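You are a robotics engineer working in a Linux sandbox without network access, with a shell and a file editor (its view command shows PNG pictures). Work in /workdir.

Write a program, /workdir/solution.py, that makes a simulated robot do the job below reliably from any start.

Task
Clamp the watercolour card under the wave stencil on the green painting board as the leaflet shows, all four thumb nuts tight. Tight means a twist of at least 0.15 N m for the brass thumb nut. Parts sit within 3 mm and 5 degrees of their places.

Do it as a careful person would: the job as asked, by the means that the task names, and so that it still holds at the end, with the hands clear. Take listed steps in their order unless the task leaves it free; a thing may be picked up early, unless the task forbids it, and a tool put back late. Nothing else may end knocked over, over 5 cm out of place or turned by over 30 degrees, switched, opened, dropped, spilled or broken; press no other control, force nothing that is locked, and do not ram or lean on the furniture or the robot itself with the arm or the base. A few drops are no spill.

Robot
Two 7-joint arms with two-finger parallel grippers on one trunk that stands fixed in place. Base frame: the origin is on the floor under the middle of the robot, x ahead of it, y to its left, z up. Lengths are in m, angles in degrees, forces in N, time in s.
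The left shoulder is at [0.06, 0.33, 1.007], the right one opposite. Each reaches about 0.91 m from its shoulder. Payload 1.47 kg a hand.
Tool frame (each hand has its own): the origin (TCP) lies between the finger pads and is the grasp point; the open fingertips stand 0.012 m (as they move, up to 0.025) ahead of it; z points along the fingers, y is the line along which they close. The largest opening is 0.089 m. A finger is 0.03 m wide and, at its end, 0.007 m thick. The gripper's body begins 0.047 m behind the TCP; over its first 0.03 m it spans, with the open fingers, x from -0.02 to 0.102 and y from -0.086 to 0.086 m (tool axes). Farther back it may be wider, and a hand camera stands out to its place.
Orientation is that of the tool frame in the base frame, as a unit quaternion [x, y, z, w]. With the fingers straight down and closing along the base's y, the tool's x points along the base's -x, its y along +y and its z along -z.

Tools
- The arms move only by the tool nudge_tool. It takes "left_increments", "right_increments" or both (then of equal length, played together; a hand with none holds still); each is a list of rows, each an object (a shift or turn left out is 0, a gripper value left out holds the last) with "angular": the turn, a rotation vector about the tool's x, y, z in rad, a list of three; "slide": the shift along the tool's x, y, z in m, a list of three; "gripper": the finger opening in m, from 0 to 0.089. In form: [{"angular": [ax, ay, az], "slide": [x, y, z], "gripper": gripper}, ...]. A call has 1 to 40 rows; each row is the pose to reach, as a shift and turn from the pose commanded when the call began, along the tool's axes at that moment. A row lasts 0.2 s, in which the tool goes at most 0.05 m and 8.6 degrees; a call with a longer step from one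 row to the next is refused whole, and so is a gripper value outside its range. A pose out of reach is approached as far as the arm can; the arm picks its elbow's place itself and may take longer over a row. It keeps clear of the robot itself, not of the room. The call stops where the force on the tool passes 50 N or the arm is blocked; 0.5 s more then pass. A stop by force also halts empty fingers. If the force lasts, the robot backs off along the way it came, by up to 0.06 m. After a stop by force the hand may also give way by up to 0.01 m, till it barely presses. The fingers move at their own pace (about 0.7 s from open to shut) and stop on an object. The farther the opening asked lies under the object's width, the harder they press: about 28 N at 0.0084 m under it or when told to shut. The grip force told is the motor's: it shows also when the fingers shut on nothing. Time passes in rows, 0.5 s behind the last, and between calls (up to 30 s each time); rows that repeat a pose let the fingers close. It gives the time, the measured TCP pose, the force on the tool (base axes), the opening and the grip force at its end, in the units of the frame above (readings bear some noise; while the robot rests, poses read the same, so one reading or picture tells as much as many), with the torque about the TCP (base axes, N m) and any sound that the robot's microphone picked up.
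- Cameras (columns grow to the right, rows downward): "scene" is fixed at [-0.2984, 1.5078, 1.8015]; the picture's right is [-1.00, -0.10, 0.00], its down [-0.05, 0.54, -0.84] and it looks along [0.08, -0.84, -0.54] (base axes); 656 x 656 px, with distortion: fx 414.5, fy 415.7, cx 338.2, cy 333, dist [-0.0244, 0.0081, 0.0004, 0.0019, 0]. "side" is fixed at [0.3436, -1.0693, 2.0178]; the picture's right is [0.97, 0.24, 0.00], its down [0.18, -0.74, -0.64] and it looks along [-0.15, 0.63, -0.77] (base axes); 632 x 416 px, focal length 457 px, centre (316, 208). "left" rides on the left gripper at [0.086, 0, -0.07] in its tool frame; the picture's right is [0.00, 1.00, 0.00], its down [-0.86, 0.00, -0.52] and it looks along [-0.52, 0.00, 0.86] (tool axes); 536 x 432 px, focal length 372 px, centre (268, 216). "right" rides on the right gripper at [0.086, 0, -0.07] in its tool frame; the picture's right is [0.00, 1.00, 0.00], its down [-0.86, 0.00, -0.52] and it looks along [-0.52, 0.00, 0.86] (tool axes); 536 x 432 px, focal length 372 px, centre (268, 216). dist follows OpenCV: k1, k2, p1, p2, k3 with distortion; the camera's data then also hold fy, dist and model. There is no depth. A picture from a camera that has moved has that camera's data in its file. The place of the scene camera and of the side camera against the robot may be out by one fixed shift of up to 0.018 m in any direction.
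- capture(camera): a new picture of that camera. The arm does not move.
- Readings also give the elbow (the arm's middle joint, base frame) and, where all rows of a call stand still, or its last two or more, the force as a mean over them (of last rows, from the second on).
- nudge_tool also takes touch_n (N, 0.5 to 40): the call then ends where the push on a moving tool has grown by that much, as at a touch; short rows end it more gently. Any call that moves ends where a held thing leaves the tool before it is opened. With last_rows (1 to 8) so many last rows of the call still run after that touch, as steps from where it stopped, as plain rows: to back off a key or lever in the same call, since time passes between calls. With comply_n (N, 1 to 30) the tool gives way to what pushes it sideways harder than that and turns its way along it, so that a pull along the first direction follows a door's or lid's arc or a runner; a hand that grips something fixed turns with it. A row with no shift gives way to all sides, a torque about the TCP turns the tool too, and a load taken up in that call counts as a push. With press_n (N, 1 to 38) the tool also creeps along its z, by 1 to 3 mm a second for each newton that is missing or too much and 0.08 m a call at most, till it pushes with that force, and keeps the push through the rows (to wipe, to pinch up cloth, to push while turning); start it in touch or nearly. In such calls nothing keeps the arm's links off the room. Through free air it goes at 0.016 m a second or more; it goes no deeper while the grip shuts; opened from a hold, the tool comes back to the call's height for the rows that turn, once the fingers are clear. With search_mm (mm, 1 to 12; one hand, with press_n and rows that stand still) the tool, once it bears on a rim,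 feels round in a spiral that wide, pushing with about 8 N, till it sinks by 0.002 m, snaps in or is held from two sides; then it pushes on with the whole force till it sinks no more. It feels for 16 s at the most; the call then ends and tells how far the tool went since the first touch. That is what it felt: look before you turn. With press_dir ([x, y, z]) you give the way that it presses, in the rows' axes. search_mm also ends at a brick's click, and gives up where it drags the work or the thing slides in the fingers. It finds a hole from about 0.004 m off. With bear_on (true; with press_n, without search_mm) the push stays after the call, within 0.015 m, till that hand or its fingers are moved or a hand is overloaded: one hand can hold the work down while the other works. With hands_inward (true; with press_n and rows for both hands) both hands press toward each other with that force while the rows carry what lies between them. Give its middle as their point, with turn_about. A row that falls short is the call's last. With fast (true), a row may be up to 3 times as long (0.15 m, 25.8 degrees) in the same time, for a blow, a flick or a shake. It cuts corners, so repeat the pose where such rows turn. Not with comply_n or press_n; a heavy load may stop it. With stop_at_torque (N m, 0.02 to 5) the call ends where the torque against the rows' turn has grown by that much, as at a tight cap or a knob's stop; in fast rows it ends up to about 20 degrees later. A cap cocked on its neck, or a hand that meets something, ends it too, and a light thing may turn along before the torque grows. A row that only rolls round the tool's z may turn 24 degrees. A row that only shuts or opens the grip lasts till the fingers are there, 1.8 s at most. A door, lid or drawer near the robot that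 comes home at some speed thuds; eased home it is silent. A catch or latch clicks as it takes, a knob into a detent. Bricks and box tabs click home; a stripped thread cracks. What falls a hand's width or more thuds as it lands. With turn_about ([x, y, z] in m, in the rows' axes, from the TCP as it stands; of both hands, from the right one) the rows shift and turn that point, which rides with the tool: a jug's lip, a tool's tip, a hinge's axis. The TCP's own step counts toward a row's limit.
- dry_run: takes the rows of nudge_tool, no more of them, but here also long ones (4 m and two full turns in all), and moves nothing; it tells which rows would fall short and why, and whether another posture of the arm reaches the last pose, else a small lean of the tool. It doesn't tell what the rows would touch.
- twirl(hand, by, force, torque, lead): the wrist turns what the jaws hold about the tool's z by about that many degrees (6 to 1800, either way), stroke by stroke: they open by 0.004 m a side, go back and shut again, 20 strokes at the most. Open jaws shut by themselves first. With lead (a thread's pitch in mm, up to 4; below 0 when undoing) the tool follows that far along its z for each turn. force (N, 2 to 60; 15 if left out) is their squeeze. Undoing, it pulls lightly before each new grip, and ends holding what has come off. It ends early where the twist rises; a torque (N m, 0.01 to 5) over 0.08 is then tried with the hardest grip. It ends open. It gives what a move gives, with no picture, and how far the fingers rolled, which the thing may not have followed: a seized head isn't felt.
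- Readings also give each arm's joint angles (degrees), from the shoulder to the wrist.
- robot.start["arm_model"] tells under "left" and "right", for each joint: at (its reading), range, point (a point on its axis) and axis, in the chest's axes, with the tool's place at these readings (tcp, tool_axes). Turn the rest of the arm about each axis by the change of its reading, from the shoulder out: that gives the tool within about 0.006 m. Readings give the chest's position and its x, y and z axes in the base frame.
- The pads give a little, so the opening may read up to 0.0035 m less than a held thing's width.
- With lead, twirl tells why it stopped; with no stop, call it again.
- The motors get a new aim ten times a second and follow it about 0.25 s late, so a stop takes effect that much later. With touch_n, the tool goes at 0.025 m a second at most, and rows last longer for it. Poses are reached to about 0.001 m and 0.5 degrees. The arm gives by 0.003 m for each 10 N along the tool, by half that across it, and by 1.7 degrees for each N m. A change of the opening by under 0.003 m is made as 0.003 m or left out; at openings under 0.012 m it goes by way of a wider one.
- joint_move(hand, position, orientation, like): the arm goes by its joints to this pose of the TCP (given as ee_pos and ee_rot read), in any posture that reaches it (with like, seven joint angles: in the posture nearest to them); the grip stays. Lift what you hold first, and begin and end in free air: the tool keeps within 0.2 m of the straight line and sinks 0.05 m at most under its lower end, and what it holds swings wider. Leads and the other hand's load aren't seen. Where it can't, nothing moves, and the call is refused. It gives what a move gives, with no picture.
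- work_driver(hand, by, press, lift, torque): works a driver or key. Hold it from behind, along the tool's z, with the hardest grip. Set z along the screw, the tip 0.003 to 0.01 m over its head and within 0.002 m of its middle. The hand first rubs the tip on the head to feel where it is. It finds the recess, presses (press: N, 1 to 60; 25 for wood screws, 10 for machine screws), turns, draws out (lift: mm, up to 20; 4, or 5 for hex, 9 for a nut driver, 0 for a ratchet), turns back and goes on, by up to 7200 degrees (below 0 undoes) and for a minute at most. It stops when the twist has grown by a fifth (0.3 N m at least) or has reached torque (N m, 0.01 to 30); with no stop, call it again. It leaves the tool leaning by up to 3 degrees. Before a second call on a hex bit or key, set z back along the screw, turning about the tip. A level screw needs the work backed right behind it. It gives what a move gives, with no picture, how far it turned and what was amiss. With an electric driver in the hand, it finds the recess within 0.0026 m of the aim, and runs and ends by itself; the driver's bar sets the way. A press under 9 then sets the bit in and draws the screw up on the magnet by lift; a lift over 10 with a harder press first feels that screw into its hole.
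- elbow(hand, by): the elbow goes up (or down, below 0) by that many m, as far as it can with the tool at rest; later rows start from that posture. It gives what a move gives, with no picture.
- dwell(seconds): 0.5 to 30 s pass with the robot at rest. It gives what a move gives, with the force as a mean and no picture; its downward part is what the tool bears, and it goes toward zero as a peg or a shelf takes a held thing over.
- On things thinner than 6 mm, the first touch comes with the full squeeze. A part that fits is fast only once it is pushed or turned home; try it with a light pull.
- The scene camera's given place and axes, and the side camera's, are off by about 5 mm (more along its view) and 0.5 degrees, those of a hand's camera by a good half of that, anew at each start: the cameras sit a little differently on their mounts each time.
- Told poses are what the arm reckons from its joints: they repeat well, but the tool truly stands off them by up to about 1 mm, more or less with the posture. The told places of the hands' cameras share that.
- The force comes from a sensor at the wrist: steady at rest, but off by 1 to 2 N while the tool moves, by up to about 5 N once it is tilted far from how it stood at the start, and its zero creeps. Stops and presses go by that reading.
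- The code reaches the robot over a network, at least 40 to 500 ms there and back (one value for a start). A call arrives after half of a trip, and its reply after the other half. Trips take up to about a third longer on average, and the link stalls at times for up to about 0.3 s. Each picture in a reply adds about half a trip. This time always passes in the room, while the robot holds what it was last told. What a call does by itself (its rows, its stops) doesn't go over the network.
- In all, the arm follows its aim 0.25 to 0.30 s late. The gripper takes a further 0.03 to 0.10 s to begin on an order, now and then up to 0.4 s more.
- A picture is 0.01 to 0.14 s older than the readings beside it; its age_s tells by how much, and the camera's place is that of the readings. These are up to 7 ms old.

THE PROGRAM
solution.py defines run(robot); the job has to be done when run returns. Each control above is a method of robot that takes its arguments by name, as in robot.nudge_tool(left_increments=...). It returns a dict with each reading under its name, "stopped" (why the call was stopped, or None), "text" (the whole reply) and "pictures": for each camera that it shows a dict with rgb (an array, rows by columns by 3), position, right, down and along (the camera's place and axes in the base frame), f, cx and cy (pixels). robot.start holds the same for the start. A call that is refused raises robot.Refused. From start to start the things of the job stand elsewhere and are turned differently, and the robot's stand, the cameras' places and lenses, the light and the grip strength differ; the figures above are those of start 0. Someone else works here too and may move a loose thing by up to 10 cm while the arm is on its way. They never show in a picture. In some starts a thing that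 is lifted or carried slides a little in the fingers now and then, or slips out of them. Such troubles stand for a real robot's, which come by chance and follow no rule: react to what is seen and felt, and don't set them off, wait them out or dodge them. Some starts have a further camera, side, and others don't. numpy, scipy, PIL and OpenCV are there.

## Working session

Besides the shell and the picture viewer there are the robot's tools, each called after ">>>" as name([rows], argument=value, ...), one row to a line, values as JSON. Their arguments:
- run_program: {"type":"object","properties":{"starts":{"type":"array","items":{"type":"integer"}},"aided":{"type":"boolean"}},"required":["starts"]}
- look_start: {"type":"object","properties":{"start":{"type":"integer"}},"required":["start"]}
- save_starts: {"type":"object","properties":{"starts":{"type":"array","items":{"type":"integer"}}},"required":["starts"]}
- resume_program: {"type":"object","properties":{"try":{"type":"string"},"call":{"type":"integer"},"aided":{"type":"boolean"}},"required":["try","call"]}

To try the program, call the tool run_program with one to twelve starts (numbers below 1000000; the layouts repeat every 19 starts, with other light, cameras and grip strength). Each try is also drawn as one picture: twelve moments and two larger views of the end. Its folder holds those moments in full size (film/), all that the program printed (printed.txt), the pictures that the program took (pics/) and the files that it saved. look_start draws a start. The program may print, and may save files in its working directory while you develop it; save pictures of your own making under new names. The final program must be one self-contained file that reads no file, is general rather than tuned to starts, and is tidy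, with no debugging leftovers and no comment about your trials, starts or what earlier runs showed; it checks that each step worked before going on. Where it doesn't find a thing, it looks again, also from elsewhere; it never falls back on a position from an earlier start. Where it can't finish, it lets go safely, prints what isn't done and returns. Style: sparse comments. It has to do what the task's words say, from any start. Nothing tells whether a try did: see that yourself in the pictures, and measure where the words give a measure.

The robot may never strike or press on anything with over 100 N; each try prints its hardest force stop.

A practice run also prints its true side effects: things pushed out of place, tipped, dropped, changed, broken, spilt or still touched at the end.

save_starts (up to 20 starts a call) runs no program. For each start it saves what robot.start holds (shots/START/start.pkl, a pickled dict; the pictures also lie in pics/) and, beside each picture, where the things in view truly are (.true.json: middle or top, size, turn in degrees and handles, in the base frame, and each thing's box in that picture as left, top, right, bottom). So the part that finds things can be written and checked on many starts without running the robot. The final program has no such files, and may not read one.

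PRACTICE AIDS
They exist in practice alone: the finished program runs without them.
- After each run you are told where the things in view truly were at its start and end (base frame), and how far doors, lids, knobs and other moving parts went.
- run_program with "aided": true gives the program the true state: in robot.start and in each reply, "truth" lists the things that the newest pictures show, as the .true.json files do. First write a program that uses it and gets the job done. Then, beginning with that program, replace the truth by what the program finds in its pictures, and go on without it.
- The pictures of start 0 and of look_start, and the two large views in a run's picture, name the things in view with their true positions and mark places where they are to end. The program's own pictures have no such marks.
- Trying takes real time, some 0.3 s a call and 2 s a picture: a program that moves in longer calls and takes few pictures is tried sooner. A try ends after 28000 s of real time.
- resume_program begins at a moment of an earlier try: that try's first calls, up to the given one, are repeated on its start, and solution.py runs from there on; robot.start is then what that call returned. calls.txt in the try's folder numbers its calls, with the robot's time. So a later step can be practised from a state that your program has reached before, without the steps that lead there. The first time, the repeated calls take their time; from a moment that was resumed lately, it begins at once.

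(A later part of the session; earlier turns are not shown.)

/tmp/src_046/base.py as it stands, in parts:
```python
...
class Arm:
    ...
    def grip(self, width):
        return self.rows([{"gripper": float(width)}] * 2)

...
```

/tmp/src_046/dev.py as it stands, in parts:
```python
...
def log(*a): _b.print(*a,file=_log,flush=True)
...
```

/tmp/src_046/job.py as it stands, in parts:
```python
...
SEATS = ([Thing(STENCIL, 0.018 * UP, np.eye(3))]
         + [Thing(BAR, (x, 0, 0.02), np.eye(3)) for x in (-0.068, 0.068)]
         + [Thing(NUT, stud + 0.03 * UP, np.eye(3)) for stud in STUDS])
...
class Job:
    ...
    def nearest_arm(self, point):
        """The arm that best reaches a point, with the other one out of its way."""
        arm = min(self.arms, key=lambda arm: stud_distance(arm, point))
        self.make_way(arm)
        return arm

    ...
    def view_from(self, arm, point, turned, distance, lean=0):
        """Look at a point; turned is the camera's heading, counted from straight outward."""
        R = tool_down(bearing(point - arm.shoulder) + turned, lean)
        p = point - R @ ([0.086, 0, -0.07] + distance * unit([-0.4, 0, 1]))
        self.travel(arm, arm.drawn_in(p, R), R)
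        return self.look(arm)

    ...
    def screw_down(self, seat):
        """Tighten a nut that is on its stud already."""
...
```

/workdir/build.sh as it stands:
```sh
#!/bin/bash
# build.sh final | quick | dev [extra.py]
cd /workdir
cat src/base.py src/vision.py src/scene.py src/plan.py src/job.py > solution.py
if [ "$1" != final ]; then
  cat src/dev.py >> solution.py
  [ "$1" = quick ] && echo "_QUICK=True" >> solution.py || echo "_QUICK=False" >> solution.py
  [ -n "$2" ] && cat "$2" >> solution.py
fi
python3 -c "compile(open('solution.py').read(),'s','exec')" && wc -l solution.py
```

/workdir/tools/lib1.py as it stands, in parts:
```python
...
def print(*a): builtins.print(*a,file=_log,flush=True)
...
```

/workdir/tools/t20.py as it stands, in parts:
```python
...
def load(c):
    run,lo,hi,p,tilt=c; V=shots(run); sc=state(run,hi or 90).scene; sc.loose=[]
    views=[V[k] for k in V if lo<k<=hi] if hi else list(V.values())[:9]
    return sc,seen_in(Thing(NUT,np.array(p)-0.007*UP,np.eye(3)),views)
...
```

View /workdir/view/e.png

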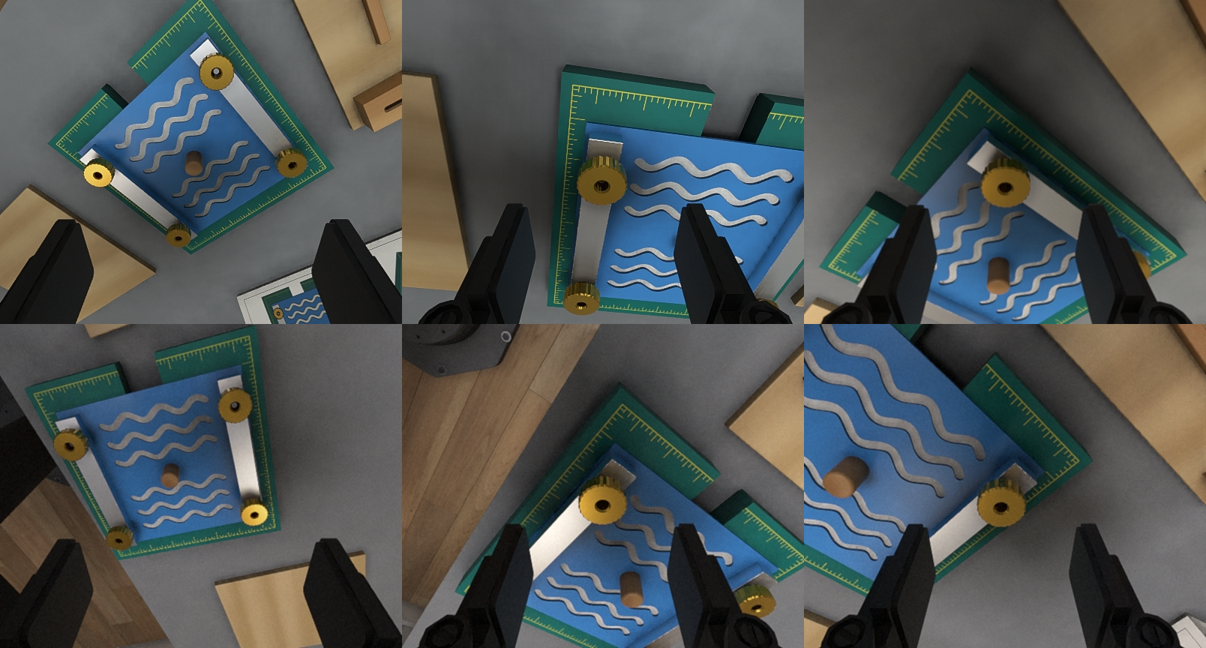

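```bash
cd /workdir && for d in runs/036_* runs/039_* runs/047_*; do echo -n "${d#runs/} "; grep "twirl" $d/log.txt | grep -o "'fingers rolled': [-0-9.]*, 'strokes': [0-9]*, 'stopped': '\?[a-zA-Z]*" | sed "s/'fingers rolled': //; s/\.0, 'strokes': /\//; s/, 'stopped': '\?/:/; s/:the/T/; s/:None//" | tr '\n' ' '; echo; done | cut -c1-200; grep twirl runs/047_start158/log.txt | tail -4 | cut -c1-300
```

```text
036_start120 930/6 900/6 67/2T 950/6 900/6 20/2T 940/6 900/6 20/2T 930/6 900/6 84/3T 21/2T 21/2T 1/2T 20/2T 
036_start121 930/6 900/6 63/3T 940/6 900/6 30/2T 940/6 900/6 30/2T 950/6 900/6 20/2T 10/2T 17/2T 28/2T 17/2T 
036_start122 950/6 900/6 20/2T 940/6 900/6 40/2T 940/6 900/6 58/2T 950/6 900/6 20/2T 10/2T 1/2T 0/2T 21/2T 
036_start123 950/6 900/6 31/2T 950/6 900/6 58/2T 930/6 900/6 67/2T 940/6 890/6 67/2T 1/2T 1/2T 1/2T 36/2T 
036_start124 1110/7 769/7T 940/6 900/6 180/4T 920/6 900/6 182/4T 940/6 900/6 62/2T 1/2T 11/2T 1/2T 29/2T 
036_start125 930/6 900/6 40/2T 930/6 900/6 67/2T 940/6 890/6 182/4T 950/6 900/6 20/2T 20/2T 1/2T 1/2T 36/2T 
036_start126 920/6 900/6 61/2T 940/6 900/6 61/2T 1110/7 753/8T 930/6 900/6 63/3T 17/2T 35/2T 17/2T 17/2T 
036_start127 940/6 900/6 40/2T 950/6 900/6 20/2T 1120/7 787/7T 950/6 900/6 30/2T 44/2T 21/2T 22/2T 17/2T 
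036_start128 920/6 900/6 180/4T 940/6 900/6 57/2T 930/6 900/6 40/2T 920/6 900/6 61/2T 17/2T 21/2T 15/2T 28/2T 
036_start129 1110/7 746/7T 940/6 900/6 1/2T 930/6 900/6 51/2T 930/6 900/6 30/2T 1/2T 0/2T 10/2T 1/2T 
036_start130 950/6 900/6 154/3T 950/6 900/6 21/2T 940/6 890/6 58/2T 930/6 900/6 61/2T 21/2T 20/2T 21/2T 1/2T 
036_start131 930/6 900/6 38/2T 930/6 900/6 62/2T 940/6 900/6 21/2T 950/6 900/6 52/2T 1/2T 1/2T 11/2T 37/2T 
039_start132 930/6 900/6 53/2T 940/6 900/6 40/2T 930/6 900/6 182/4T 930/6 900/6 62/3T 17/2T 21/2T 1/2T 10/2T 
039_start133 930/6 890/6 63/3T 940/6 900/6 31/2T 1110/7 772/7T 930/6 900/6 41/2T 1/2T 17/2T 1/2T 36/2T 
039_start134 950/6 900/6 21/2T 950/6 900/6 21/2T 930/6 900/6 40/2T 930/6 900/6 61/2T 21/2T 21/2T 17/2T 17/2T 
039_start135 940/6 900/6 51/2T 950/6 900/6 30/2T 940/6 900/6 180/4T 950/6 900/6 40/2T 20/2T 29/2T 1/2T 1/2T 
039_start136 930/6 900/6 332/4T 930/6 900/6 62/2T 950/6 900/6 20/2T 1110/7 774/7T 2/2T 21/2T 2/2T 2/2T 
039_start137 1110/7 774/7T 940/6 900/6 21/2T 940/6 928/8T 1110/7 774/7T 2/2T 11/2T 22/2T 11/2T 
039_start138 
039_start139 930/6 900/6 40/2T 950/6 900/6 20/2T 940/6 900/6 30/2T 930/6 900/6 283/4T 21/2T 21/2T 17/2T 1/2T 
039_start140 930/6 890/6 62/3T 940/6 900/6 40/2T 940/6 900/6 60/2T 950/6 900/6 57/2T 1/2T 1/2T 1/2T 29/2T 
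039_start141 950/6 900/6 21/2T 940/6 900/6 30/2T 940/6 900/6 40/2T 950/6 900/6 30/2T 1/2T 11/2T 0/2T 0/2T 
039_start142 950/6 900/6 21/2T 950/6 900/6 10/2T 930/6 900/6 41/2T 950/6 900/6 30/2T 0/2T 1/2T 1/2T 0/2T 
039_start143 930/6 890/6 40/2T 940/6 900/6 51/2T 930/6 890/6 61/2T 940/6 900/6 51/2T 1/2T 21/2T 1/2T 21/2T 
047_start156 1110/7 793/7T 940/6 900/6 67/2T 950/6 900/6 20/2T 930/6 900/6 63/3T 1/2T 1/2T 15/2T 1/2T 
047_start157 940/6 890/6 84/3T 950/6 900/6 30/2T 930/6 900/6 182/4T 930/6 900/6 67/2T 1/2T 43/2T 1/2T 1/2T 
047_start158 930/6 900/6 30/2T 950/6 900/6 30/2T 940/6 900/6 30/2T 930/6 900/6 40/2T 1/2T 21/2T 21/2T 1/2T 
047_start159 930/6 900/6 97/3T 940/6 900/6 61/2T 940/6 890/6 62/3T 950/6 900/6 58/2T 1/2T 1/2T 1/2T 37/2T 
047_start160 950/6 900/6 11/2T 940/6 900/6 31/2T 940/6 981/8T 950/6 928/8T 1/2T 2/2T 2/2T 0/2T 
047_start161 950/6 900/6 21/2T 950/6 900/6 21/2T 930/6 900/6 63/3T 940/6 890/6 62/2T 21/2T 22/2T 37/2T 21/2T 
047_start162 930/6 890/6 41/2T 940/6 900/6 40/2T 1110/7 840/7T 940/6 900/6 41/2T 1/2T 44/2T 1/2T 11/2T 
047_start5016 1110/7 784/7T 940/6 900/6 31/2T 930/6 900/6 41/2T 1110/7 793/7T 1/2T 18/2T 17/2T 1/2T 
047_start700101 950/6 900/6 21/2T 940/6 900/6 41/2T 940/6 900/6 58/2T 950/6 900/6 20/2T 11/2T 21/2T 38/2T 21/2T 
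047_start700102 950/6 900/6 20/2T 950/6 900/6 57/2T 930/6 900/6 40/2T 930/6 900/6 51/2T 21/2T 0/2T 1/2T 1/2T 
047_start700103 1110/7 762/7T 940/6 900/6 61/2T 920/6 900/6 40/2T 940/6 900/6 30/2T 21/2T 29/2T 20/2T 18/2T 
047_start700104 930/6 900/6 61/2T 930/6 900/6 40/2T 930/6 900/6 67/2T 950/6 900/6 31/2T 21/2T 1/2T 21/2T 1/2T 
   twirl {'hand': 'right', 'by': 1800, 'lead': 0.5800000000000027, 'torque': 0.22} {'fingers rolled': 1.0, 'strokes': 2, 'stopped': 'the twist at the wrist rose to the torque asked for', 'sound': None} [0.6415, -0.0297, 0.8018] [0.04, -0.04, 0.01]
   twirl {'hand': 'right', 'by': 1800, 'lead': 0.6000000000000005, 'torque': 0.22} {'fingers rolled': 21.0, 'strokes': 2, 'stopped': 'the twist at the wrist rose to the torque asked for', 'sound': None} [0.5375, -0.0284, 0.8018] [0.06, -0.02, 0.02]
   twirl {'hand': 'left', 'by': 1800, 'lead': 0.6799999999999917, 'torque': 0.22} {'fingers rolled': 21.0, 'strokes': 2, 'stopped': 'the twist at the wrist rose to the torque asked for', 'sound': None} [0.6447, 0.1061, 0.8023] [0.14, 0.07, -0.01]
   twirl {'hand': 'left', 'by': 1800, 'lead': 0.7800000000000029, 'torque': 0.22} {'fingers rolled': 1.0, 'strokes': 2, 'stopped': 'the twist at the wrist rose to the torque asked for', 'sound': None} [0.5404, 0.1078, 0.8026] [0.07, 0.01, 0.0]
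```

```bash
cd /workdir && cat tools/resume; python3 - <<'E'
import pickle
for s in (158,161):
    st=pickle.load(open(f'/workdir/runs/047_start{s}/states.pkl','rb')); print(s,sorted(st)[-6:])
E
tail -3 runs/047_start158/calls.txt runs/047_start161/calls.txt; grep -n "finish" runs/047_start158/log.txt runs/047_start161/log.txt; cat src/exp9.py
```

```text
#!/usr/bin/env python3
# resume run call : append the saved state to solution.py
import sys,pickle,base64
S=pickle.load(open(f'/workdir/runs/{sys.argv[1]}/states.pkl','rb'))
if len(sys.argv)<3: print(list(S)); sys.exit()
open('/workdir/solution.py','a').write("import base64\n_STATE=_pk.loads(base64.b64decode(%r))\n"%base64.b64encode(pickle.dumps(S[int(sys.argv[2])])))
158 [510, 533, 559, 569, 579, 593]
161 [293, 308, 329, 339, 349, 363]
runs/047_start158/log.txt:262:1744#602 > finish ()
runs/047_start161/log.txt:172:1301#372 > finish ()
def _EXP(j):
    j.step(j.fit_part, SEATS[len(j.scene.fitted)])tail: option used in invalid context -- 3
```

```bash
cd /workdir && cat > src/exp12.py <<'E'
def _EXP(j):
    global TIGHT
    def yaws(tag):
        arm=j.nearest_arm(j.scene.board.p); arm.grip(0.089)
        j.view_from(arm,j.scene.board.middle,-80,0.3)
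        r=j.robot.r.capture(camera=arm.hand)
        log('YAWS',tag,sorted((round(t['centre'][0],2),round(t['centre'][1],2),t['yaw']) for t in r['truth'] if 'nut' in t['name']))
    j.screw_down(SEATS[6]); yaws('end')
    for TIGHT in (0.16,0.2,0.3):
        for seat in SEATS[3:]: j.screw_down(seat)
        yaws(TIGHT)
E
./build.sh dev src/exp12.py && tools/resume 047_start158 593
```

```text
1937 solution.py
```

>>> resume_program(try="047_start158", call=593, aided=true)

```text
start 158: the program ran to its end; ended at 2157 s after 169 calls; force stops 0; side effects: none; picture: runs/048_start158/film.png
truly, at the start (base frame, m): green painting board middle [0.591, 0.041, 0.759], turned -91.0 degrees; stiff watercolour card middle [0.674, 0.262, 0.806], turned 173.0 degrees; wave stencil middle [0.553, 0.277, 0.767], turned -97.0 degrees; clamp bar middle [0.497, -0.117, 0.749], turned -77.0 degrees; clamp bar middle [0.6, -0.201, 0.753], turned -90.0 degrees; brass thumb nut middle [0.485, -0.23, 0.747], turned -138.0 degrees; brass thumb nut middle [0.639, -0.102, 0.747], turned -124.0 degrees; brass thumb nut middle [0.644, -0.253, 0.755], turned -22.0 degrees; brass thumb nut middle [0.763, -0.169, 0.747], turned -62.0 degrees; clamp board middle [0.6, -0.215, 0.744], turned -90.0 degrees; stencil rest middle [0.581, 0.273, 0.754], turned -97.0 degrees
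truly, at the end (base frame, m): green painting board middle [0.591, 0.038, 0.759], turned -91.0 degrees; stiff watercolour card middle [0.591, 0.038, 0.757], turned -91.0 degrees; wave stencil middle [0.591, 0.038, 0.769], turned -90.0 degrees; clamp bar middle [0.592, 0.107, 0.765], turned -91.0 degrees; clamp bar middle [0.591, -0.03, 0.765], turned -90.0 degrees; brass thumb nut middle [0.642, -0.03, 0.777], turned -128.0 degrees; brass thumb nut middle [0.644, 0.106, 0.777], turned 135.0 degrees; brass thumb nut middle [0.538, -0.029, 0.777], turned 13.0 degrees; brass thumb nut middle [0.54, 0.107, 0.777], turned 95.0 degrees
```

```bash
cd /workdir && d=$(ls -d runs/* | tail -1); echo $d; grep "YAWS\|twirl\|Error" $d/log.txt | sed "s/{'hand[^}]*torque'//" | cut -c1-150
```

```text
runs/048_start158
   twirl : 0.22} {'fingers rolled': 1.0, 'strokes': 2, 'stopped': 'the twist at the wrist rose to the torque asked for', 'sound': None} [0.5404, 0.107
YAWS end [(0.54, -0.03, 16.0), (0.54, 0.11, 101.0), (0.64, -0.03, -120.0), (0.64, 0.11, 141.0)]
   twirl : 0.16} {'fingers rolled': 1.0, 'strokes': 2, 'stopped': 'the twist at the wrist rose to the torque asked for', 'sound': None} [0.6425, -0.03
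   twirl : 0.16} {'fingers rolled': 0.0, 'strokes': 2, 'stopped': 'the twist at the wrist rose to the torque asked for', 'sound': None} [0.5384, -0.02
   twirl : 0.16} {'fingers rolled': 0.0, 'strokes': 2, 'stopped': 'the twist at the wrist rose to the torque asked for', 'sound': None} [0.6451, 0.105
   twirl : 0.16} {'fingers rolled': 0.0, 'strokes': 2, 'stopped': 'the twist at the wrist rose to the torque asked for', 'sound': None} [0.5395, 0.108
YAWS 0.16 [(0.54, -0.03, 16.0), (0.54, 0.11, 97.0), (0.64, -0.03, -112.0), (0.64, 0.11, 140.0)]
   twirl : 0.2} {'fingers rolled': 9.0, 'strokes': 2, 'stopped': 'the twist at the wrist rose to the torque asked for', 'sound': None} [0.6424, -0.030
   twirl : 0.2} {'fingers rolled': 0.0, 'strokes': 2, 'stopped': 'the twist at the wrist rose to the torque asked for', 'sound': None} [0.5382, -0.029
   twirl : 0.2} {'fingers rolled': 34.0, 'strokes': 2, 'stopped': 'the twist at the wrist rose to the torque asked for', 'sound': None} [0.6439, 0.106
   twirl : 0.2} {'fingers rolled': 0.0, 'strokes': 2, 'stopped': 'the twist at the wrist rose to the torque asked for', 'sound': None} [0.5394, 0.1077
YAWS 0.2 [(0.54, -0.03, 16.0), (0.54, 0.11, 96.0), (0.64, -0.03, -117.0), (0.64, 0.11, 138.0)]
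   twirl : 0.3} {'fingers rolled': 19.0, 'strokes': 2, 'stopped': 'the twist at the wrist rose to the torque asked for', 'sound': None} [0.6419, -0.03
   twirl : 0.3} {'fingers rolled': 28.0, 'strokes': 2, 'stopped': 'the twist at the wrist rose to the torque asked for', 'sound': None} [0.5384, -0.02
   twirl : 0.3} {'fingers rolled': 312.0, 'strokes': 5, 'stopped': 'the twist at the wrist rose to the torque asked for', 'sound': None} [0.644, 0.106
   twirl : 0.3} {'fingers rolled': 0.0, 'strokes': 2, 'stopped': 'the twist at the wrist rose to the torque asked for', 'sound': None} [0.5396, 0.1078
YAWS 0.3 [(0.54, -0.03, 13.0), (0.54, 0.11, 95.0), (0.64, -0.03, -128.0), (0.64, 0.11, 135.0)]
```

```bash
cd /workdir && ./build.sh final && cmp solution.py /tmp/final_046.py && echo same && wc solution.py && grep -n "TIGHT" solution.py
```

```text
1820 solution.py
same
 1820 10218 83615 solution.py
1135:TIGHT = 0.22
1669:            stopped = arm.read(self.robot.twirl(hand=arm.hand, by=1800, lead=lead, torque=TIGHT)) or ""
```

```bash
cd /workdir && cat src/job.py
```

```text
SURVEY = {"right": ((0.56, -0.42), (0.72, -0.36), (0.72, -0.12), (0.56, -0.18), (0.58, 0.02)),
          "left": ((0.58, 0.4), (0.7, 0.24), (0.56, 0.22), (0.62, 0.04))}
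SEATS = ([Thing(STENCIL, 0.018 * UP, np.eye(3))]
         + [Thing(BAR, (x, 0, 0.02), np.eye(3)) for x in (-0.068, 0.068)]
         + [Thing(NUT, stud + 0.03 * UP, np.eye(3)) for stud in STUDS])
CARD_SEAT = Thing(CARD, 0.016 * UP, np.eye(3))
NAMES = {STENCIL: "the stencil", BAR: "a clamp bar", NUT: "a thumb nut"}
HELD_SPREADS = {NUT: (0.0006, 0.0015, 0.001, 4, 0, 0), BAR: (0.0005, 0.002, 0.0015, 2.5, 0, 0.3),
                STENCIL: (0.0015, 0.0015, 0.001, 1, 1, 1.5)}
AWKWARD = 5
DRAG_LAG = 0.004
CARD_GRIP = 0.088
PITCH = 1.0
TIGHT = 0.22


class Lost(Exception):
    """A thing is not where it was thought to be."""


class Unfinished(Exception):
    pass


class Job:
    def __init__(self, robot):
        self.robot, self.scene = robot, Scene()
        self.arms = [Arm(robot, "right"), Arm(robot, "left")]
        self.surveys, self.rest_leeway = 0, 0.044
        self.card_laid, self.tight = False, []

    # Moving

    def travel(self, arm, p, R):
        """Swing to a pose, rising as far as the way requires."""
        points = hand_points(arm.width, arm.width)[::2]
        if arm.held:
            points = np.vstack([points, arm.held.outline])
        ends = [self.scene.clearance(hand_at(*pose, points)) for pose in ((arm.p, arm.R), (p, R))]
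        arm.raise_elbow()
        routes = []
        for rise in (0, 0.03, 0.06, 0.1, 0.15, 0.22):
            level = max(min(arm.p[2], p[2]) + rise, 0 if self.scene.board else 1.03)
            start = arm.drawn_in(at_height(arm.p, level), arm.R) if level > arm.p[2] else arm.p
            end = arm.drawn_in(at_height(p, level), R) if level > p[2] else p
            q = arm.posture(end, R)
            if q is not None:
                gap = self.scene.clearance(hand_at(*arm.path(start, q), points)).min()
                routes.append((gap, start, end, q))
                if gap > min(0.025, min(ends) - 0.003):
                    break
        if not routes:
            raise Lost
        _, start, end, q = max(routes, key=lambda route: route[0])
        if start is not arm.p:
            arm.slide(start, hold=0)
            self.check_hold(arm)
        with suppress(self.robot.Refused):
            arm.follow(q)
        self.check_hold(arm)
        if np.linalg.norm(arm.p - end) > 0.02 or angle(arm.R.T @ R) > 6:
            arm.swing(end, R, q)
            self.check_hold(arm)
        arm.slide(p, R)
        self.check_hold(arm)
        if np.linalg.norm(arm.p - p) > 0.01:
            raise Lost

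    def go(self, arm, p, R):
        if np.linalg.norm(p - arm.p) < 0.03 and angle(arm.R.T @ R) < 15:
            arm.slide(p, R)
            self.check_hold(arm)
        else:
            self.travel(arm, p, R)

    def park(self, arm):
        place = np.array([0.4, 0.5 * arm.side, 1.08])
        if np.linalg.norm(arm.p - place) > 0.03:
            self.travel(arm, place, arm.R if arm.held and reaches(arm, place, arm.R) else tool_down(180))

    def make_way(self, arm):
        for other in self.arms:
            if other is not arm:
                self.park(other)

    def nearest_arm(self, point):
        """The arm that best reaches a point, with the other one out of its way."""
        arm = min(self.arms, key=lambda arm: stud_distance(arm, point))
        self.make_way(arm)
        return arm

    def check_hold(self, arm):
        if arm.held and arm.width < 0.4 * arm.held.shape.size.min():
            arm.held = None
            raise Lost

    def let_go(self, arm, opening, back=0.05):
        arm.grip(opening)
        arm.held = None
        arm.slide(arm.drawn_in(arm.p - back * arm.R[:, 2], arm.R), step=0.025)

    # Looking

    def look(self, arm):
        picture = self.robot.capture(camera=arm.hand)["pictures"][arm.hand]
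        view = View(arm, picture, arm.p, arm.R, arm.width)
        if arm.held:
            if arm.held.shape in GRIPS:
                self.refit_held(arm, view)
            view.hide(arm.held.moved(arm.p, arm.R).outline)
        return view

    def refit_held(self, arm, view):
        """Follow a part that slides or pivots between the pads."""
        spread = HELD_SPREADS[arm.held.shape]
        fit = refine(arm.held.moved(arm.p, arm.R), [view], spread, prior=0.003)
        if fit.score < 0.52:
            held, pads, down = squared(arm.held), 0.02 * UP, -arm.R[2] * [1, 0, 1]
            for pivot, slide in product((-24, -16, -8, 0, 8, 16, 24), (0, 0.004, 0.008, 0.012)):
                R = turn(Y, pivot)
                way = held.moved(pads - R @ pads + slide * down, R).moved(arm.p, arm.R)
                way = refine(way, [view], spread, prior=0.003)
                way.score -= 0.04
                fit = best([fit, way])
        if fit.shape is NUT:
            flipped = Thing(NUT, fit.world(2 * GRIPS[NUT][0] * UP), fit.R @ turn(Y, 180))
            flipped = refine(flipped, [view], spread, prior=0.003)
            if likelihood(flipped, [view]) > likelihood(fit, [view]) + 0.12:
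                fit = flipped
        if fit.score > 0.36:
            arm.held = fit.seen_from(arm.p, arm.R)

    def view_from(self, arm, point, turned, distance, lean=0):
        """Look at a point; turned is the camera's heading, counted from straight outward."""
        R = tool_down(bearing(point - arm.shoulder) + turned, lean)
        p = point - R @ ([0.086, 0, -0.07] + distance * unit([-0.4, 0, 1]))
        self.travel(arm, arm.drawn_in(p, R), R)
        return self.look(arm)

    def sweep(self, arm):
        self.make_way(arm)
        if not arm.held:
            arm.grip(0.089)
        shift = np.array([0, 0.04, -0.04])[self.surveys % 3]
        views = []
        for x, y in SURVEY[arm.hand]:
            R = tool_down(180, -31)
            self.travel(arm, arm.drawn_in(np.array([x - abs(shift) / 2, y + shift, 1.06]), R), R)
            views.append(self.look(arm))
        if arm.grey is None:
            arm.grey = table_grey(views)
        return views

    def calibrate(self):
        """Fit each hand camera's mount to the board's frame line, and take stock."""
        scene = self.scene
        scene.board = None
        sweeps = {arm: self.sweep(arm) for arm in self.arms}
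        self.surveys += 1
        if not any(scene.find_board(views, True) for views in sweeps.values()):
            raise Lost
        board = scene.board
        for arm, views in sweeps.items():
            arm.mount = fit_board(board, views, (10, 5, 3, 2), True).mount
        scene.find_fixtures(sum(sweeps.values(), []))
        for arm, views in sweeps.items():
            self.make_way(arm)
            close = [self.view_from(arm, board.middle, *how) for how in ((180, 0.24, -15), (80, 0.21), (-80, 0.22))]
            fit = fit_board(board, views + close, (12, 6, 3, 2, 2), True)
            if fit.score < 0.7:
                raise Lost
            arm.mount, scene.board = fit.mount, fit
        self.take_stock(sum(sweeps.values(), []))

    def get_bearings(self):
        for _ in range(4):
            with suppress(Lost, self.robot.Refused):
                return self.calibrate()
        raise Unfinished("the painting board was not found")

    def survey(self):
        free = [arm for arm in self.arms if not arm.held or arm.held.shape in (BAR, NUT)]
        views = sum((self.sweep(arm) for arm in free), [])
        self.surveys += 1
        self.scene.find_board(views)
        self.take_stock(views, (0.004, 0.02))

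    def take_stock(self, views, heights=(0.004,)):
        scene = self.scene
        scene.find_fixtures(views)
        in_use = scene.fitted + [arm.held for arm in self.arms if arm.held]
        if not (self.card_laid or in_use or STANDING_CARD in scene.fixtures):
            if scene.find_card(views, WORK_AREA):
                return
        scene.loose = []
        for shape in (STENCIL, BAR, NUT):
            count = sum(seat.shape is shape for seat in SEATS) - sum(part.shape is shape for part in in_use)
            if count:
                scene.loose += scene.find(shape, views, WORK_AREA, count, (0.016,) if shape is STENCIL else heights)

    def refit_board(self, *views):
        """A wide search can mistake a ruler tick for the frame line, so it has to be clearly better."""
        near, far = (fit_board(self.scene.board, views, reaches) for reaches in ((5, 3, 2), (12, 6, 3, 2)))
        board = far if far.score > near.score + 0.04 else near
        if board.score < 0.35:
            raise Lost
        self.scene.board = board

    def refit_part(self, part, view):
        """Find the part again in a close view, if need be without the earlier ones."""
        area = around(part.middle, 0.025 + part.shape.size.max() * 0.6)
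        for views in (part.views + [view], [view]):
            found = self.scene.find(part.shape, views, area, 2, (part.p[2] - TABLE,))
            fit = min(found, key=lambda thing: np.linalg.norm(thing.middle - part.middle), default=None)
            if fit and np.linalg.norm(fit.middle - part.middle) < 0.025:
                loose = fit.tilt > 1
                fit = refine(fit, [view], (0.001, 0.001, 0.001 * loose, loose, loose, 0.3), (2.0, 1.0), 0.005)
                if fit.score > LEAST_SCORE[part.shape]:
                    part.p, part.R, part.score, part.views = fit.p, fit.R, fit.score, views
                    return
        raise Lost

    def refit_with_board(self, stencil, view):
        self.refit_board(view)
        stencil.p = self.scene.on_board(SEATS[0]).p

    # Taking and putting down

    def grasp(self, part, seat=None, refit=None):
        """Close a hand on the part; None if no grasp will do."""
        avoid, looks, dragged = [], 0, False
        while len(avoid) < 4:
            plan = plan_grasp(self.scene, self.arms, part, seat, avoid)
            if plan is None:
                return None
            arm, p, R = plan[:3]
            hover = arm.drawn_in(p - HOVER * R[:, 2], R)
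            arrived = looks and np.linalg.norm(arm.p - hover) < 0.012 and angle(arm.R.T @ R) < 12
            self.make_way(arm)
            if not arrived:
                self.go(arm, hover, R)
                if looks < 3:
                    arm.grip(0.07)
                    (refit or self.refit_part)(part, self.look(arm))
                    looks += 1
                    continue
            if not dragged and (avoid or (part.shape is BAR and plan.cost > AWKWARD)) and self.draw_clear(part):
                looks, dragged = 0, True
                continue
            arm.slide(p - 0.028 * R[:, 2], R, grip=plan.opening, step=0.012, hold=2)
            arm.slide(p, R, step=0.002, touch_n=4)
            if np.linalg.norm(arm.p - p) < 0.004:
                if arm.reply["stopped"]:
                    arm.slide(arm.p - 0.002 * R[:, 2])
                arm.grip(0)
                if self.note_hold(arm, part):
                    return arm
            self.let_go(arm, plan.opening, HOVER)
            part.views, looks, dragged = [], 0, False
            avoid.append(R)
        raise Lost

    def drag(self, thing, shift, spin, force):
        """Drag a thing under the closed fingertips."""
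        arm = self.nearest_arm(thing.p)
        p = thing.world(thing.shape.size * UP) + fingertip(0) * UP
        ways = [tool_down(bearing(p - arm.shoulder) - 120 + yaw) for yaw in sorted(range(-180, 180, 20), key=abs)]
        hand = hand_points(0, 0, 0.002)
        R = max(ways, key=lambda R: min(self.scene.clearance(hand_at(p + 0.004 * UP, R, hand), thing), 0.0035))
        arm.grip(0)
        self.travel(arm, p + 0.03 * UP, R)
        arm.slide(p + 0.008 * UP, R)
        arm.slide(p - 0.004 * UP, R, step=0.001, touch_n=2)
        rows = [{"slide": (t * arm.R.T @ at_height(shift, 0)).tolist(), "angular": [0, 0, t * np.radians(spin)]}
                for t in np.r_[np.zeros(4), np.linspace(0, 1, 24), 1, 1]]
        arm.rows(rows, press_n=force)
        self.let_go(arm, 0, 0.04)

    def draw_clear(self, part):
        """Drag a hemmed-in part to where the fingers have room."""
        goal = plan_clearing(self.scene, self.arms, part)
        if goal:
            self.drag(part, goal.p - part.p, 0, 6)
            part.p, part.R, part.views = goal.p, goal.R, []
        return goal is not None

    def note_hold(self, arm, part):
        held, width = part.seen_from(arm.p, arm.R), GRIPS[part.shape][1]
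        if not 0.009 < arm.width < width + 0.002:
            return False
        narrow = arm.width < 0.8 * width
        if narrow or part.shape is BAR:
            axis = held.R[:, 2 if narrow else 0]
            held = held.turned(swivel(axis, Y * np.sign(axis[1])))
        arm.held = squared(held)
        return True

    def pick_up(self, part, seat=None):
        arm = self.grasp(part, seat)
        if arm:
            self.scene.loose.remove(part)
            arm.slide(arm.drawn_in(arm.p + 0.05 * UP, arm.R), step=0.015)
            self.check_hold(arm)
            self.look(arm)
        return arm

    def set_down(self, arm, seat=None):
        """Lay the held part flat where it can be taken anew for its seat."""
        options = []
        for spot in free_spots(self.scene, arm.held.shape):
            pose = plan_set_down(self.scene, arm, spot)
            if pose:
                again = plan_grasp(self.scene, self.arms, spot, seat) if seat else None
                options.append((pose[0] + (again.cost if again else 20), *pose[1:], spot))
        if not options:
            raise Unfinished("there is no room to lay a part down")
        _, p, R, spot = min(options, key=lambda option: option[0])
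        self.travel(arm, p + 0.04 * UP, R)
        arm.slide(p + 0.008 * UP, R, step=0.012)
        arm.slide(p - 0.001 * UP, R, step=0.001, touch_n=3)
        if arm.held.shape is BAR and on_edge(arm.held):
            self.topple(arm, spot)
        self.let_go(arm, arm.width + 0.012)
        spot.score = 0.5
        self.scene.loose.append(spot)
        return spot

    def topple(self, arm, spot):
        """Pull over a bar that stands on its edge, with a fingertip on the far side of its top."""
        R = swivel(arm.R[:, 2], -UP) @ arm.R
        top = at_height(arm.held.moved(arm.p, arm.R).middle, spot.p[2] + BAR.size[0] + fingertip(0.022))
        arm.grip(0.022)
        arm.slide(top + 0.007 * UP, R, step=0.01)
        arm.slide(top + 0.007 * UP - 0.0095 * R[:, 1], R)
        arm.slide(arm.p - 0.01 * UP, step=0.001, touch_n=2)
        self.press_down(arm, [{"slide": [0, y, 0]} for y in np.r_[0, 0, 0, np.linspace(0, 0.015, 15)]], 4)
        spot.p = at_height(top + 0.008 * R[:, 1], spot.p[2])

    # The card

    def card_grip(self, arm, card, leans):
        foot = card.world(0.012 * UP) - 0.012 * UP
        outward = card.R[:, 1] * np.sign(card.R[:, 1] @ (foot - arm.shoulder))
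        for lean, flip in product(leans, (90, -90)):
            tip = turn(np.cross(outward, UP), lean)
< truncated lines 348-364 >
...ard is out of reach")
            p, R = pose
            self.travel(arm, arm.drawn_in(at_height(p, TABLE + 0.178), R), R)
            fit = refine(card, [self.look(arm)], (0.0005, 0.002, 0, 1, 0, 0.7), prior=0.01)
            if fit.score < 0.3:
                raise Lost
            p, R = self.card_grip(arm, fit, leans) or pose
            arm.slide(p - (TABLE + 0.152 - p[2]) * R[:, 2], R, grip=0.04, step=0.012, hold=2)
            if arm.slide(p, R, step=0.002, touch_n=4):
                self.let_go(arm, 0.04)
                raise Lost
            if R[2, 2] > -0.995:
                self.draw_rest_nearer(arm, fit)
                continue
            arm.grip(0)
            if arm.width < 0.001:
                self.let_go(arm, 0.04)
                raise Lost
            middle = fit.seen_from(arm.p, arm.R).middle * [1, 0, 1]
            arm.held = Thing(CARD, middle - 0.001 * Y, np.column_stack([UP, X, Y]))
            del scene.fixtures[STANDING_CARD]
            arm.slide(arm.p - 0.025 * arm.R[:, 2], step=0.005, hold=0)
            arm.slide(arm.drawn_in(arm.p + 0.045 * UP, arm.R), step=0.02)
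            self.check_hold(arm)
            return arm
        raise Lost

    def draw_rest_nearer(self, arm, card):
        """With the fingers loosely round the card, draw its rest into reach."""
        need = min(stud_distance(arm, card.p) - 0.71, 0.035, self.rest_leeway)
        start, play = arm.p, 0.016
        arm.grip(0.014)
        arm.slide(start + (need + play) * unit(at_height(-arm.R[:, 2], 0)), step=0.002, touch_n=12)
        self.rest_leeway -= max(0, np.linalg.norm(arm.p - start) - play)
        self.let_go(arm, 0.04)
        self.survey()

    def above_recess(self, arm, rise, short=0.0):
        """Carry the card to this height over the pose in which it is laid, or short of it, and return that pose."""
        pose = plan_card_lay(self.scene, arm, arm.held)
        if pose is None:
            raise Unfinished("the card cannot be laid on the board")
        p, R = pose
        if short:
            p = arm.drawn_in(p - short * unit(at_height(R[2, 1] * R[:, 1], 0)), R)
        self.go(arm, arm.drawn_in(p + rise * UP, R), R)
        return p, R

    def feel_card(self, arm):
        """Touch the card's edge down in the recess, to learn how far it has slid between the pads."""
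        p, R = self.above_recess(arm, 0.035, 0.03)
        arm.slide(p, R, step=0.002, touch_n=3)
        self.check_hold(arm)
        downhill = -R[2] * [1, 0, 1]
        arm.held.p += max(0, arm.p[2] - p[2] - 0.001) * downhill / (downhill @ downhill)
        arm.slide(arm.p + 0.012 * UP)

    def lay_card(self, arm):
        self.make_way(arm)
        self.above_recess(arm, 0.1)
        self.refit_board(self.look(arm))
        self.feel_card(arm)
        arm.slide(*self.above_recess(arm, 0.012), step=0.002, touch_n=3)
        self.check_hold(arm)
        arm.rows([{"gripper": width} for width in (0.02, 0.04, 0.06, 0.07)])
        arm.held = None
        arm.slide(plan_card_release(self.scene, arm), step=0.004)
        arm.slide(arm.drawn_in(arm.p - 0.02 * arm.R[:, 2] + 0.08 * UP, arm.R))
        self.scene.fixtures[CARD] = self.scene.on_board(CARD_SEAT)

    def see_card(self):
        """Look closely at the card where it was laid or last seen."""
        scene = self.scene
        card = scene.fixtures[CARD]
        arm = self.nearest_arm(card.p)
        arm.grip(0.089)
        views = [self.view_from(arm, card.middle, turned, 0.25) for turned in (-80, 80)]
        if scene.board.distance(card.middle) < 0.01:
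            self.refit_board(*views)
        card = scene.fixtures[CARD] = refine(card, views, (0.002, 0.002, 0.0005, 0.5, 0.5, 1.5))
        if card.score < 0.6 and not scene.find_card(views, around(card.p, 0.2)):
            raise Lost
        return scene.fixtures[CARD]

    def scoop_card(self, card):
        """Take up a card that lies propped on something; None if no edge of it can be had."""
        plan = plan_scoop(self.scene, self.arms, card)
        if plan is None:
            return None
        (arm, p, R, opening, _), held = plan
        self.make_way(arm)
        arm.grip(opening)
        self.travel(arm, p - 0.04 * R[:, 2], R)
        fit = refine(card, [self.look(arm)], (0.001, 0.001, 0.001, 0.3, 0.3, 0.3), prior=0.01)
        if fit.score < 0.3:
            raise Lost
        arm.slide(p + fit.middle - card.middle, R, step=0.002, touch_n=3)
        arm.rows([{"gripper": width} for width in (0.028, 0.02, 0.012, 0, 0)])
        arm.held = held
        del self.scene.fixtures[CARD]
        arm.slide(arm.drawn_in(arm.p + 0.08 * UP, arm.R), step=0.006, hold=3)
        self.check_hold(arm)
        return arm

    def fit_card(self):
        scene = self.scene
        arm = next((arm for arm in self.arms if arm.held), None)
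        if arm is None and CARD not in scene.fixtures:
            arm = self.take_card()
        for force in (3, 6, 9, 12, 12, 12):
            if arm:
                self.lay_card(arm)
            card = self.see_card()
            shift = np.linalg.norm(card.middle - scene.on_board(CARD_SEAT).middle)
            spin = max(abs(wrap(card.yaw - scene.board.yaw, 180)), card.tilt)
            if shift < (0.002 if force < 9 else 0.0025) and spin < 1.5:
                del scene.fixtures[CARD]
                self.card_laid = True
                return
            arm = None if shift < 0.04 and card.tilt < 4 and spin < 25 else self.scoop_card(card)
            if arm is None:
                if scene.support(card.middle[None])[0] < scene.board.p[2] + 0.017 or shift > 0.14:
                    raise Unfinished("the card lies where it cannot be taken up")
                self.drag(card, scene.board.p - card.middle, wrap(card.yaw - scene.board.yaw, 180), force)
                scene.fixtures[CARD] = scene.on_board(CARD_SEAT)
        raise Lost

    # The stencil, the bars and the nuts

    def line_up(self, arm, seat):
        """Bring the held part just above the studs and return the tool pose at its seat, or None."""
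        self.make_way(arm)
        rise = (STUD_TOP - seat.p[2]) * UP
        pose = seat_pose(self.scene, arm, arm.held, seat)
        if pose:
            self.go(arm, pose[0] + rise + 0.018 * UP, pose[1])
            view = self.look(arm)
            if seat.shape is not STENCIL:
                self.refit_board(view)
            pose = seat_pose(self.scene, arm, arm.held, seat)
        if pose:
            self.go(arm, pose[0] + rise + 0.004 * UP, pose[1])
            arm.slide(pose[0] + rise + 0.003 * UP, pose[1])
            self.check_hold(arm)
        return pose

    def press_down(self, arm, rows, force, **options):
        arm.rows(rows, press_n=force, press_dir=(arm.R.T @ -UP).tolist(), **options)
        self.check_hold(arm)

    def lower_over_studs(self, arm, seat, p, R):
        arm.slide(p - 0.002 * UP, R, step=0.001, touch_n=3)
        self.check_hold(arm)
        on_top = p[2] + STUD_TOP - seat.p[2] - 0.004
        if arm.p[2] > on_top:
            self.press_down(arm, [{}] * 5, 5, search_mm=3)
        if p[2] + 0.0015 < arm.p[2] < on_top:
            self.press_down(arm, [{}] * 8, 6)
        if arm.p[2] > p[2] + 0.004:
            return False
        self.let_go(arm, arm.width + 0.012, 0.07)
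        return True

    def start_thread(self, arm, p, R, search):
        """Turn the nut on by most of a turn; it has caught if it then resists a light pull."""
        arm.slide(p + 0.002 * UP, R, step=0.001, touch_n=3)
        if search:
            self.press_down(arm, [{}] * 5, 5, search_mm=3)
        stroke = [{"angular": [0, 0, a]} for a in np.radians(np.arange(1, 38) * 8.0)]
        self.press_down(arm, stroke, 3, turn_about=(arm.held.p * [1, 1, 0]).tolist())
        place = arm.p
        stopped = arm.slide(place + 0.005 * UP, step=0.001, touch_n=3)
        self.check_hold(arm)
        if not stopped or arm.p[2] > place[2] + 0.0015:
            return False
        arm.slide(place)
        arm.grip(0.035)
        nut, arm.held = arm.held.moved(arm.p, arm.R), None
        arm.slide(at_height(nut.p, self.scene.board.p[2] + STUD_TOP + 0.028))
        return True

    def tighten(self, arm, seat):
        """Turn the nut between the open fingers till the twist is reached."""
        lowest, stopped = self.scene.on_board(seat).p[2] + 0.0285, ""
        for _ in range(4):
            lead = float(np.clip(200 * (arm.p[2] - lowest), 0.05, PITCH))
            stopped = arm.read(self.robot.twirl(hand=arm.hand, by=1800, lead=lead, torque=TIGHT)) or ""
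            if "torque asked" in stopped or "nothing" in stopped:
                break
            # the hand drifts up or down from stroke to stroke
            height = np.clip(arm.p[2], lowest, lowest + 0.005)
            if height != arm.p[2]:
                arm.slide(at_height(arm.p, height))
        self.let_go(arm, 0.04, 0.07)
        if "torque asked" not in stopped:
            raise Lost

    def screw_down(self, seat):
        """Tighten a nut that is on its stud already."""
        arm = self.nearest_arm(self.scene.on_board(seat).p)
        R = tool_down(bearing(self.scene.on_board(seat).p - arm.shoulder) - 25)
        arm.grip(0.06)
        self.travel(arm, arm.drawn_in(self.scene.on_board(seat).p + 0.065 * UP, R), R)
        self.refit_board(self.look(arm))
        p = self.scene.on_board(seat).p + 0.032 * UP
        arm.slide(p + 0.025 * UP, R, grip=0.036, hold=2)
        if arm.slide(p, R, step=0.002, touch_n=4):
            self.let_go(arm, 0.04)
            raise Lost
        self.tighten(arm, seat)

    def check_seated(self, seat):
        """Look whether the part sits on its seat; if not, it counts as loose again."""
        scene = self.scene
        arm = min(self.arms, key=lambda arm: np.linalg.norm(arm.p - scene.board.p))
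        self.make_way(arm)
        arm.grip(0.089)
        for turned in (-80, 80, 180):
            view = self.view_from(arm, (scene.board.middle + scene.on_board(seat).middle) / 2, turned, 0.25)
            self.refit_board(view)
            goal = scene.on_board(seat)
            fit = refine(goal, [view], (0.001, 0.001, 0.001, 0, 0, 0.5), prior=0.003)
            if fit.score > 0.4 and colour_share(fit, [view]) > 0.4 and np.linalg.norm(fit.p - goal.p) < 0.003:
                return fit
        scene.fitted.remove(seat)
        raise Lost

    def put_on(self, seat):
        scene = self.scene
        arm = next((arm for arm in self.arms if arm.held), None)
        part, misses = None, 0
        for _ in range(7):
            if arm is None:
                parts = [part] if part else [thing for thing in scene.loose if thing.shape is seat.shape]
                part, goal = choose_part(scene, self.arms, parts, seat)
                if part is None and any(map(self.draw_clear, parts)):
                    continue
                arm = part and (self.pick_up(part, goal) or self.pick_up(part))
                if arm is None:
                    raise Lost
            pose = self.line_up(arm, seat)
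            if pose is None:
                if seat.shape is STENCIL:
                    raise Unfinished("the stencil cannot be brought over the board")
                arm, part = None, self.set_down(arm, seat)
            elif seat.shape is NUT and self.start_thread(arm, *pose, search=misses > 0):
                return self.tighten(arm, seat)
            elif seat.shape is not NUT and self.lower_over_studs(arm, seat, *pose):
                return None
            else:
                arm.slide(arm.drawn_in(arm.p + 0.03 * UP, arm.R), step=0.008)
                misses += 1
                if misses > (1 if seat.shape is STENCIL else 3):
                    break
        raise Lost

    def fit_part(self, seat):
        scene = self.scene
        if seat not in scene.fitted:
            started = [nut for nut in scene.loose if nut.shape is seat.shape is NUT
                       and np.linalg.norm((nut.middle - scene.on_board(seat).p)[:2]) < 0.006]
            if started:
                self.screw_down(seat)
                scene.loose.remove(started[0])
            else:
                self.put_on(seat)
            scene.fitted.append(seat)
        self.check_seated(seat)

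    def bring_board_into_reach(self):
        """Draw the board by the stencil's knob."""
        scene = self.scene
        for _ in range(3):
            shift = plan_drag(scene, self.arms)
            if shift is None or not shift.any():
                return
            stencil = scene.on_board(scene.fitted.pop(0))
            scene.loose.append(stencil)
            try:
                arm = self.grasp(stencil, refit=self.refit_with_board)
            finally:
                scene.loose.remove(stencil)
                scene.fitted.insert(0, SEATS[0])
            if arm is None:
                return
            start, arm.held = arm.p, None
            arm.slide(arm.p + shift + DRAG_LAG * unit(shift), step=0.005, touch_n=20)
            scene.board.p += at_height(arm.p - start, 0)
            self.let_go(arm, 0.034)
            self.refit_board(self.view_from(arm, scene.board.middle, -80, 0.28))

    def step(self, action, *arguments):
        """Try a step, taking stock anew whenever something has gone astray."""
        for attempt in range(5):
            try:
                if attempt:
                    self.survey()
                return action(*arguments)
            except (Lost, self.robot.Refused):
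                pass
        raise Unfinished("a part could not be found or fitted")

    def work(self):
        self.get_bearings()
        if not self.card_laid:
            self.step(self.fit_card)
        for seat in SEATS:
            if seat not in self.scene.fitted:
                if seat.shape is not STENCIL:
                    self.step(self.bring_board_into_reach)
                self.step(self.fit_part, seat)
        # each nut takes some load off the others
        for seat in SEATS[3:]:
            self.step(self.bring_board_into_reach)
            self.step(self.screw_down, seat)
            self.tight.append(seat)

    def left_to_do(self):
        left = [] if self.card_laid else ["laying the card"]
        left += [f"fitting {NAMES[seat.shape]}" for seat in SEATS if seat not in self.scene.fitted]
        return left + [f"making sure that {4 - len(self.tight)} of the four thumb nuts are tight"]

    def finish(self):
        for arm in self.arms:
            with suppress(Lost, self.robot.Refused):
                if arm.held:
                    arm.slide(at_height(arm.p, TABLE + 0.02), step=0.01, touch_n=3)
                    self.let_go(arm, arm.width + 0.012)
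                self.park(arm)


def run(robot):
    job = Job(robot)
    try:
        job.work()
    except (Unfinished, Lost, robot.Refused) as trouble:
        print(f"Stopped: {str(trouble) or 'a move fell short'}. Not done: {', '.join(job.left_to_do())}.")
    job.finish()
```

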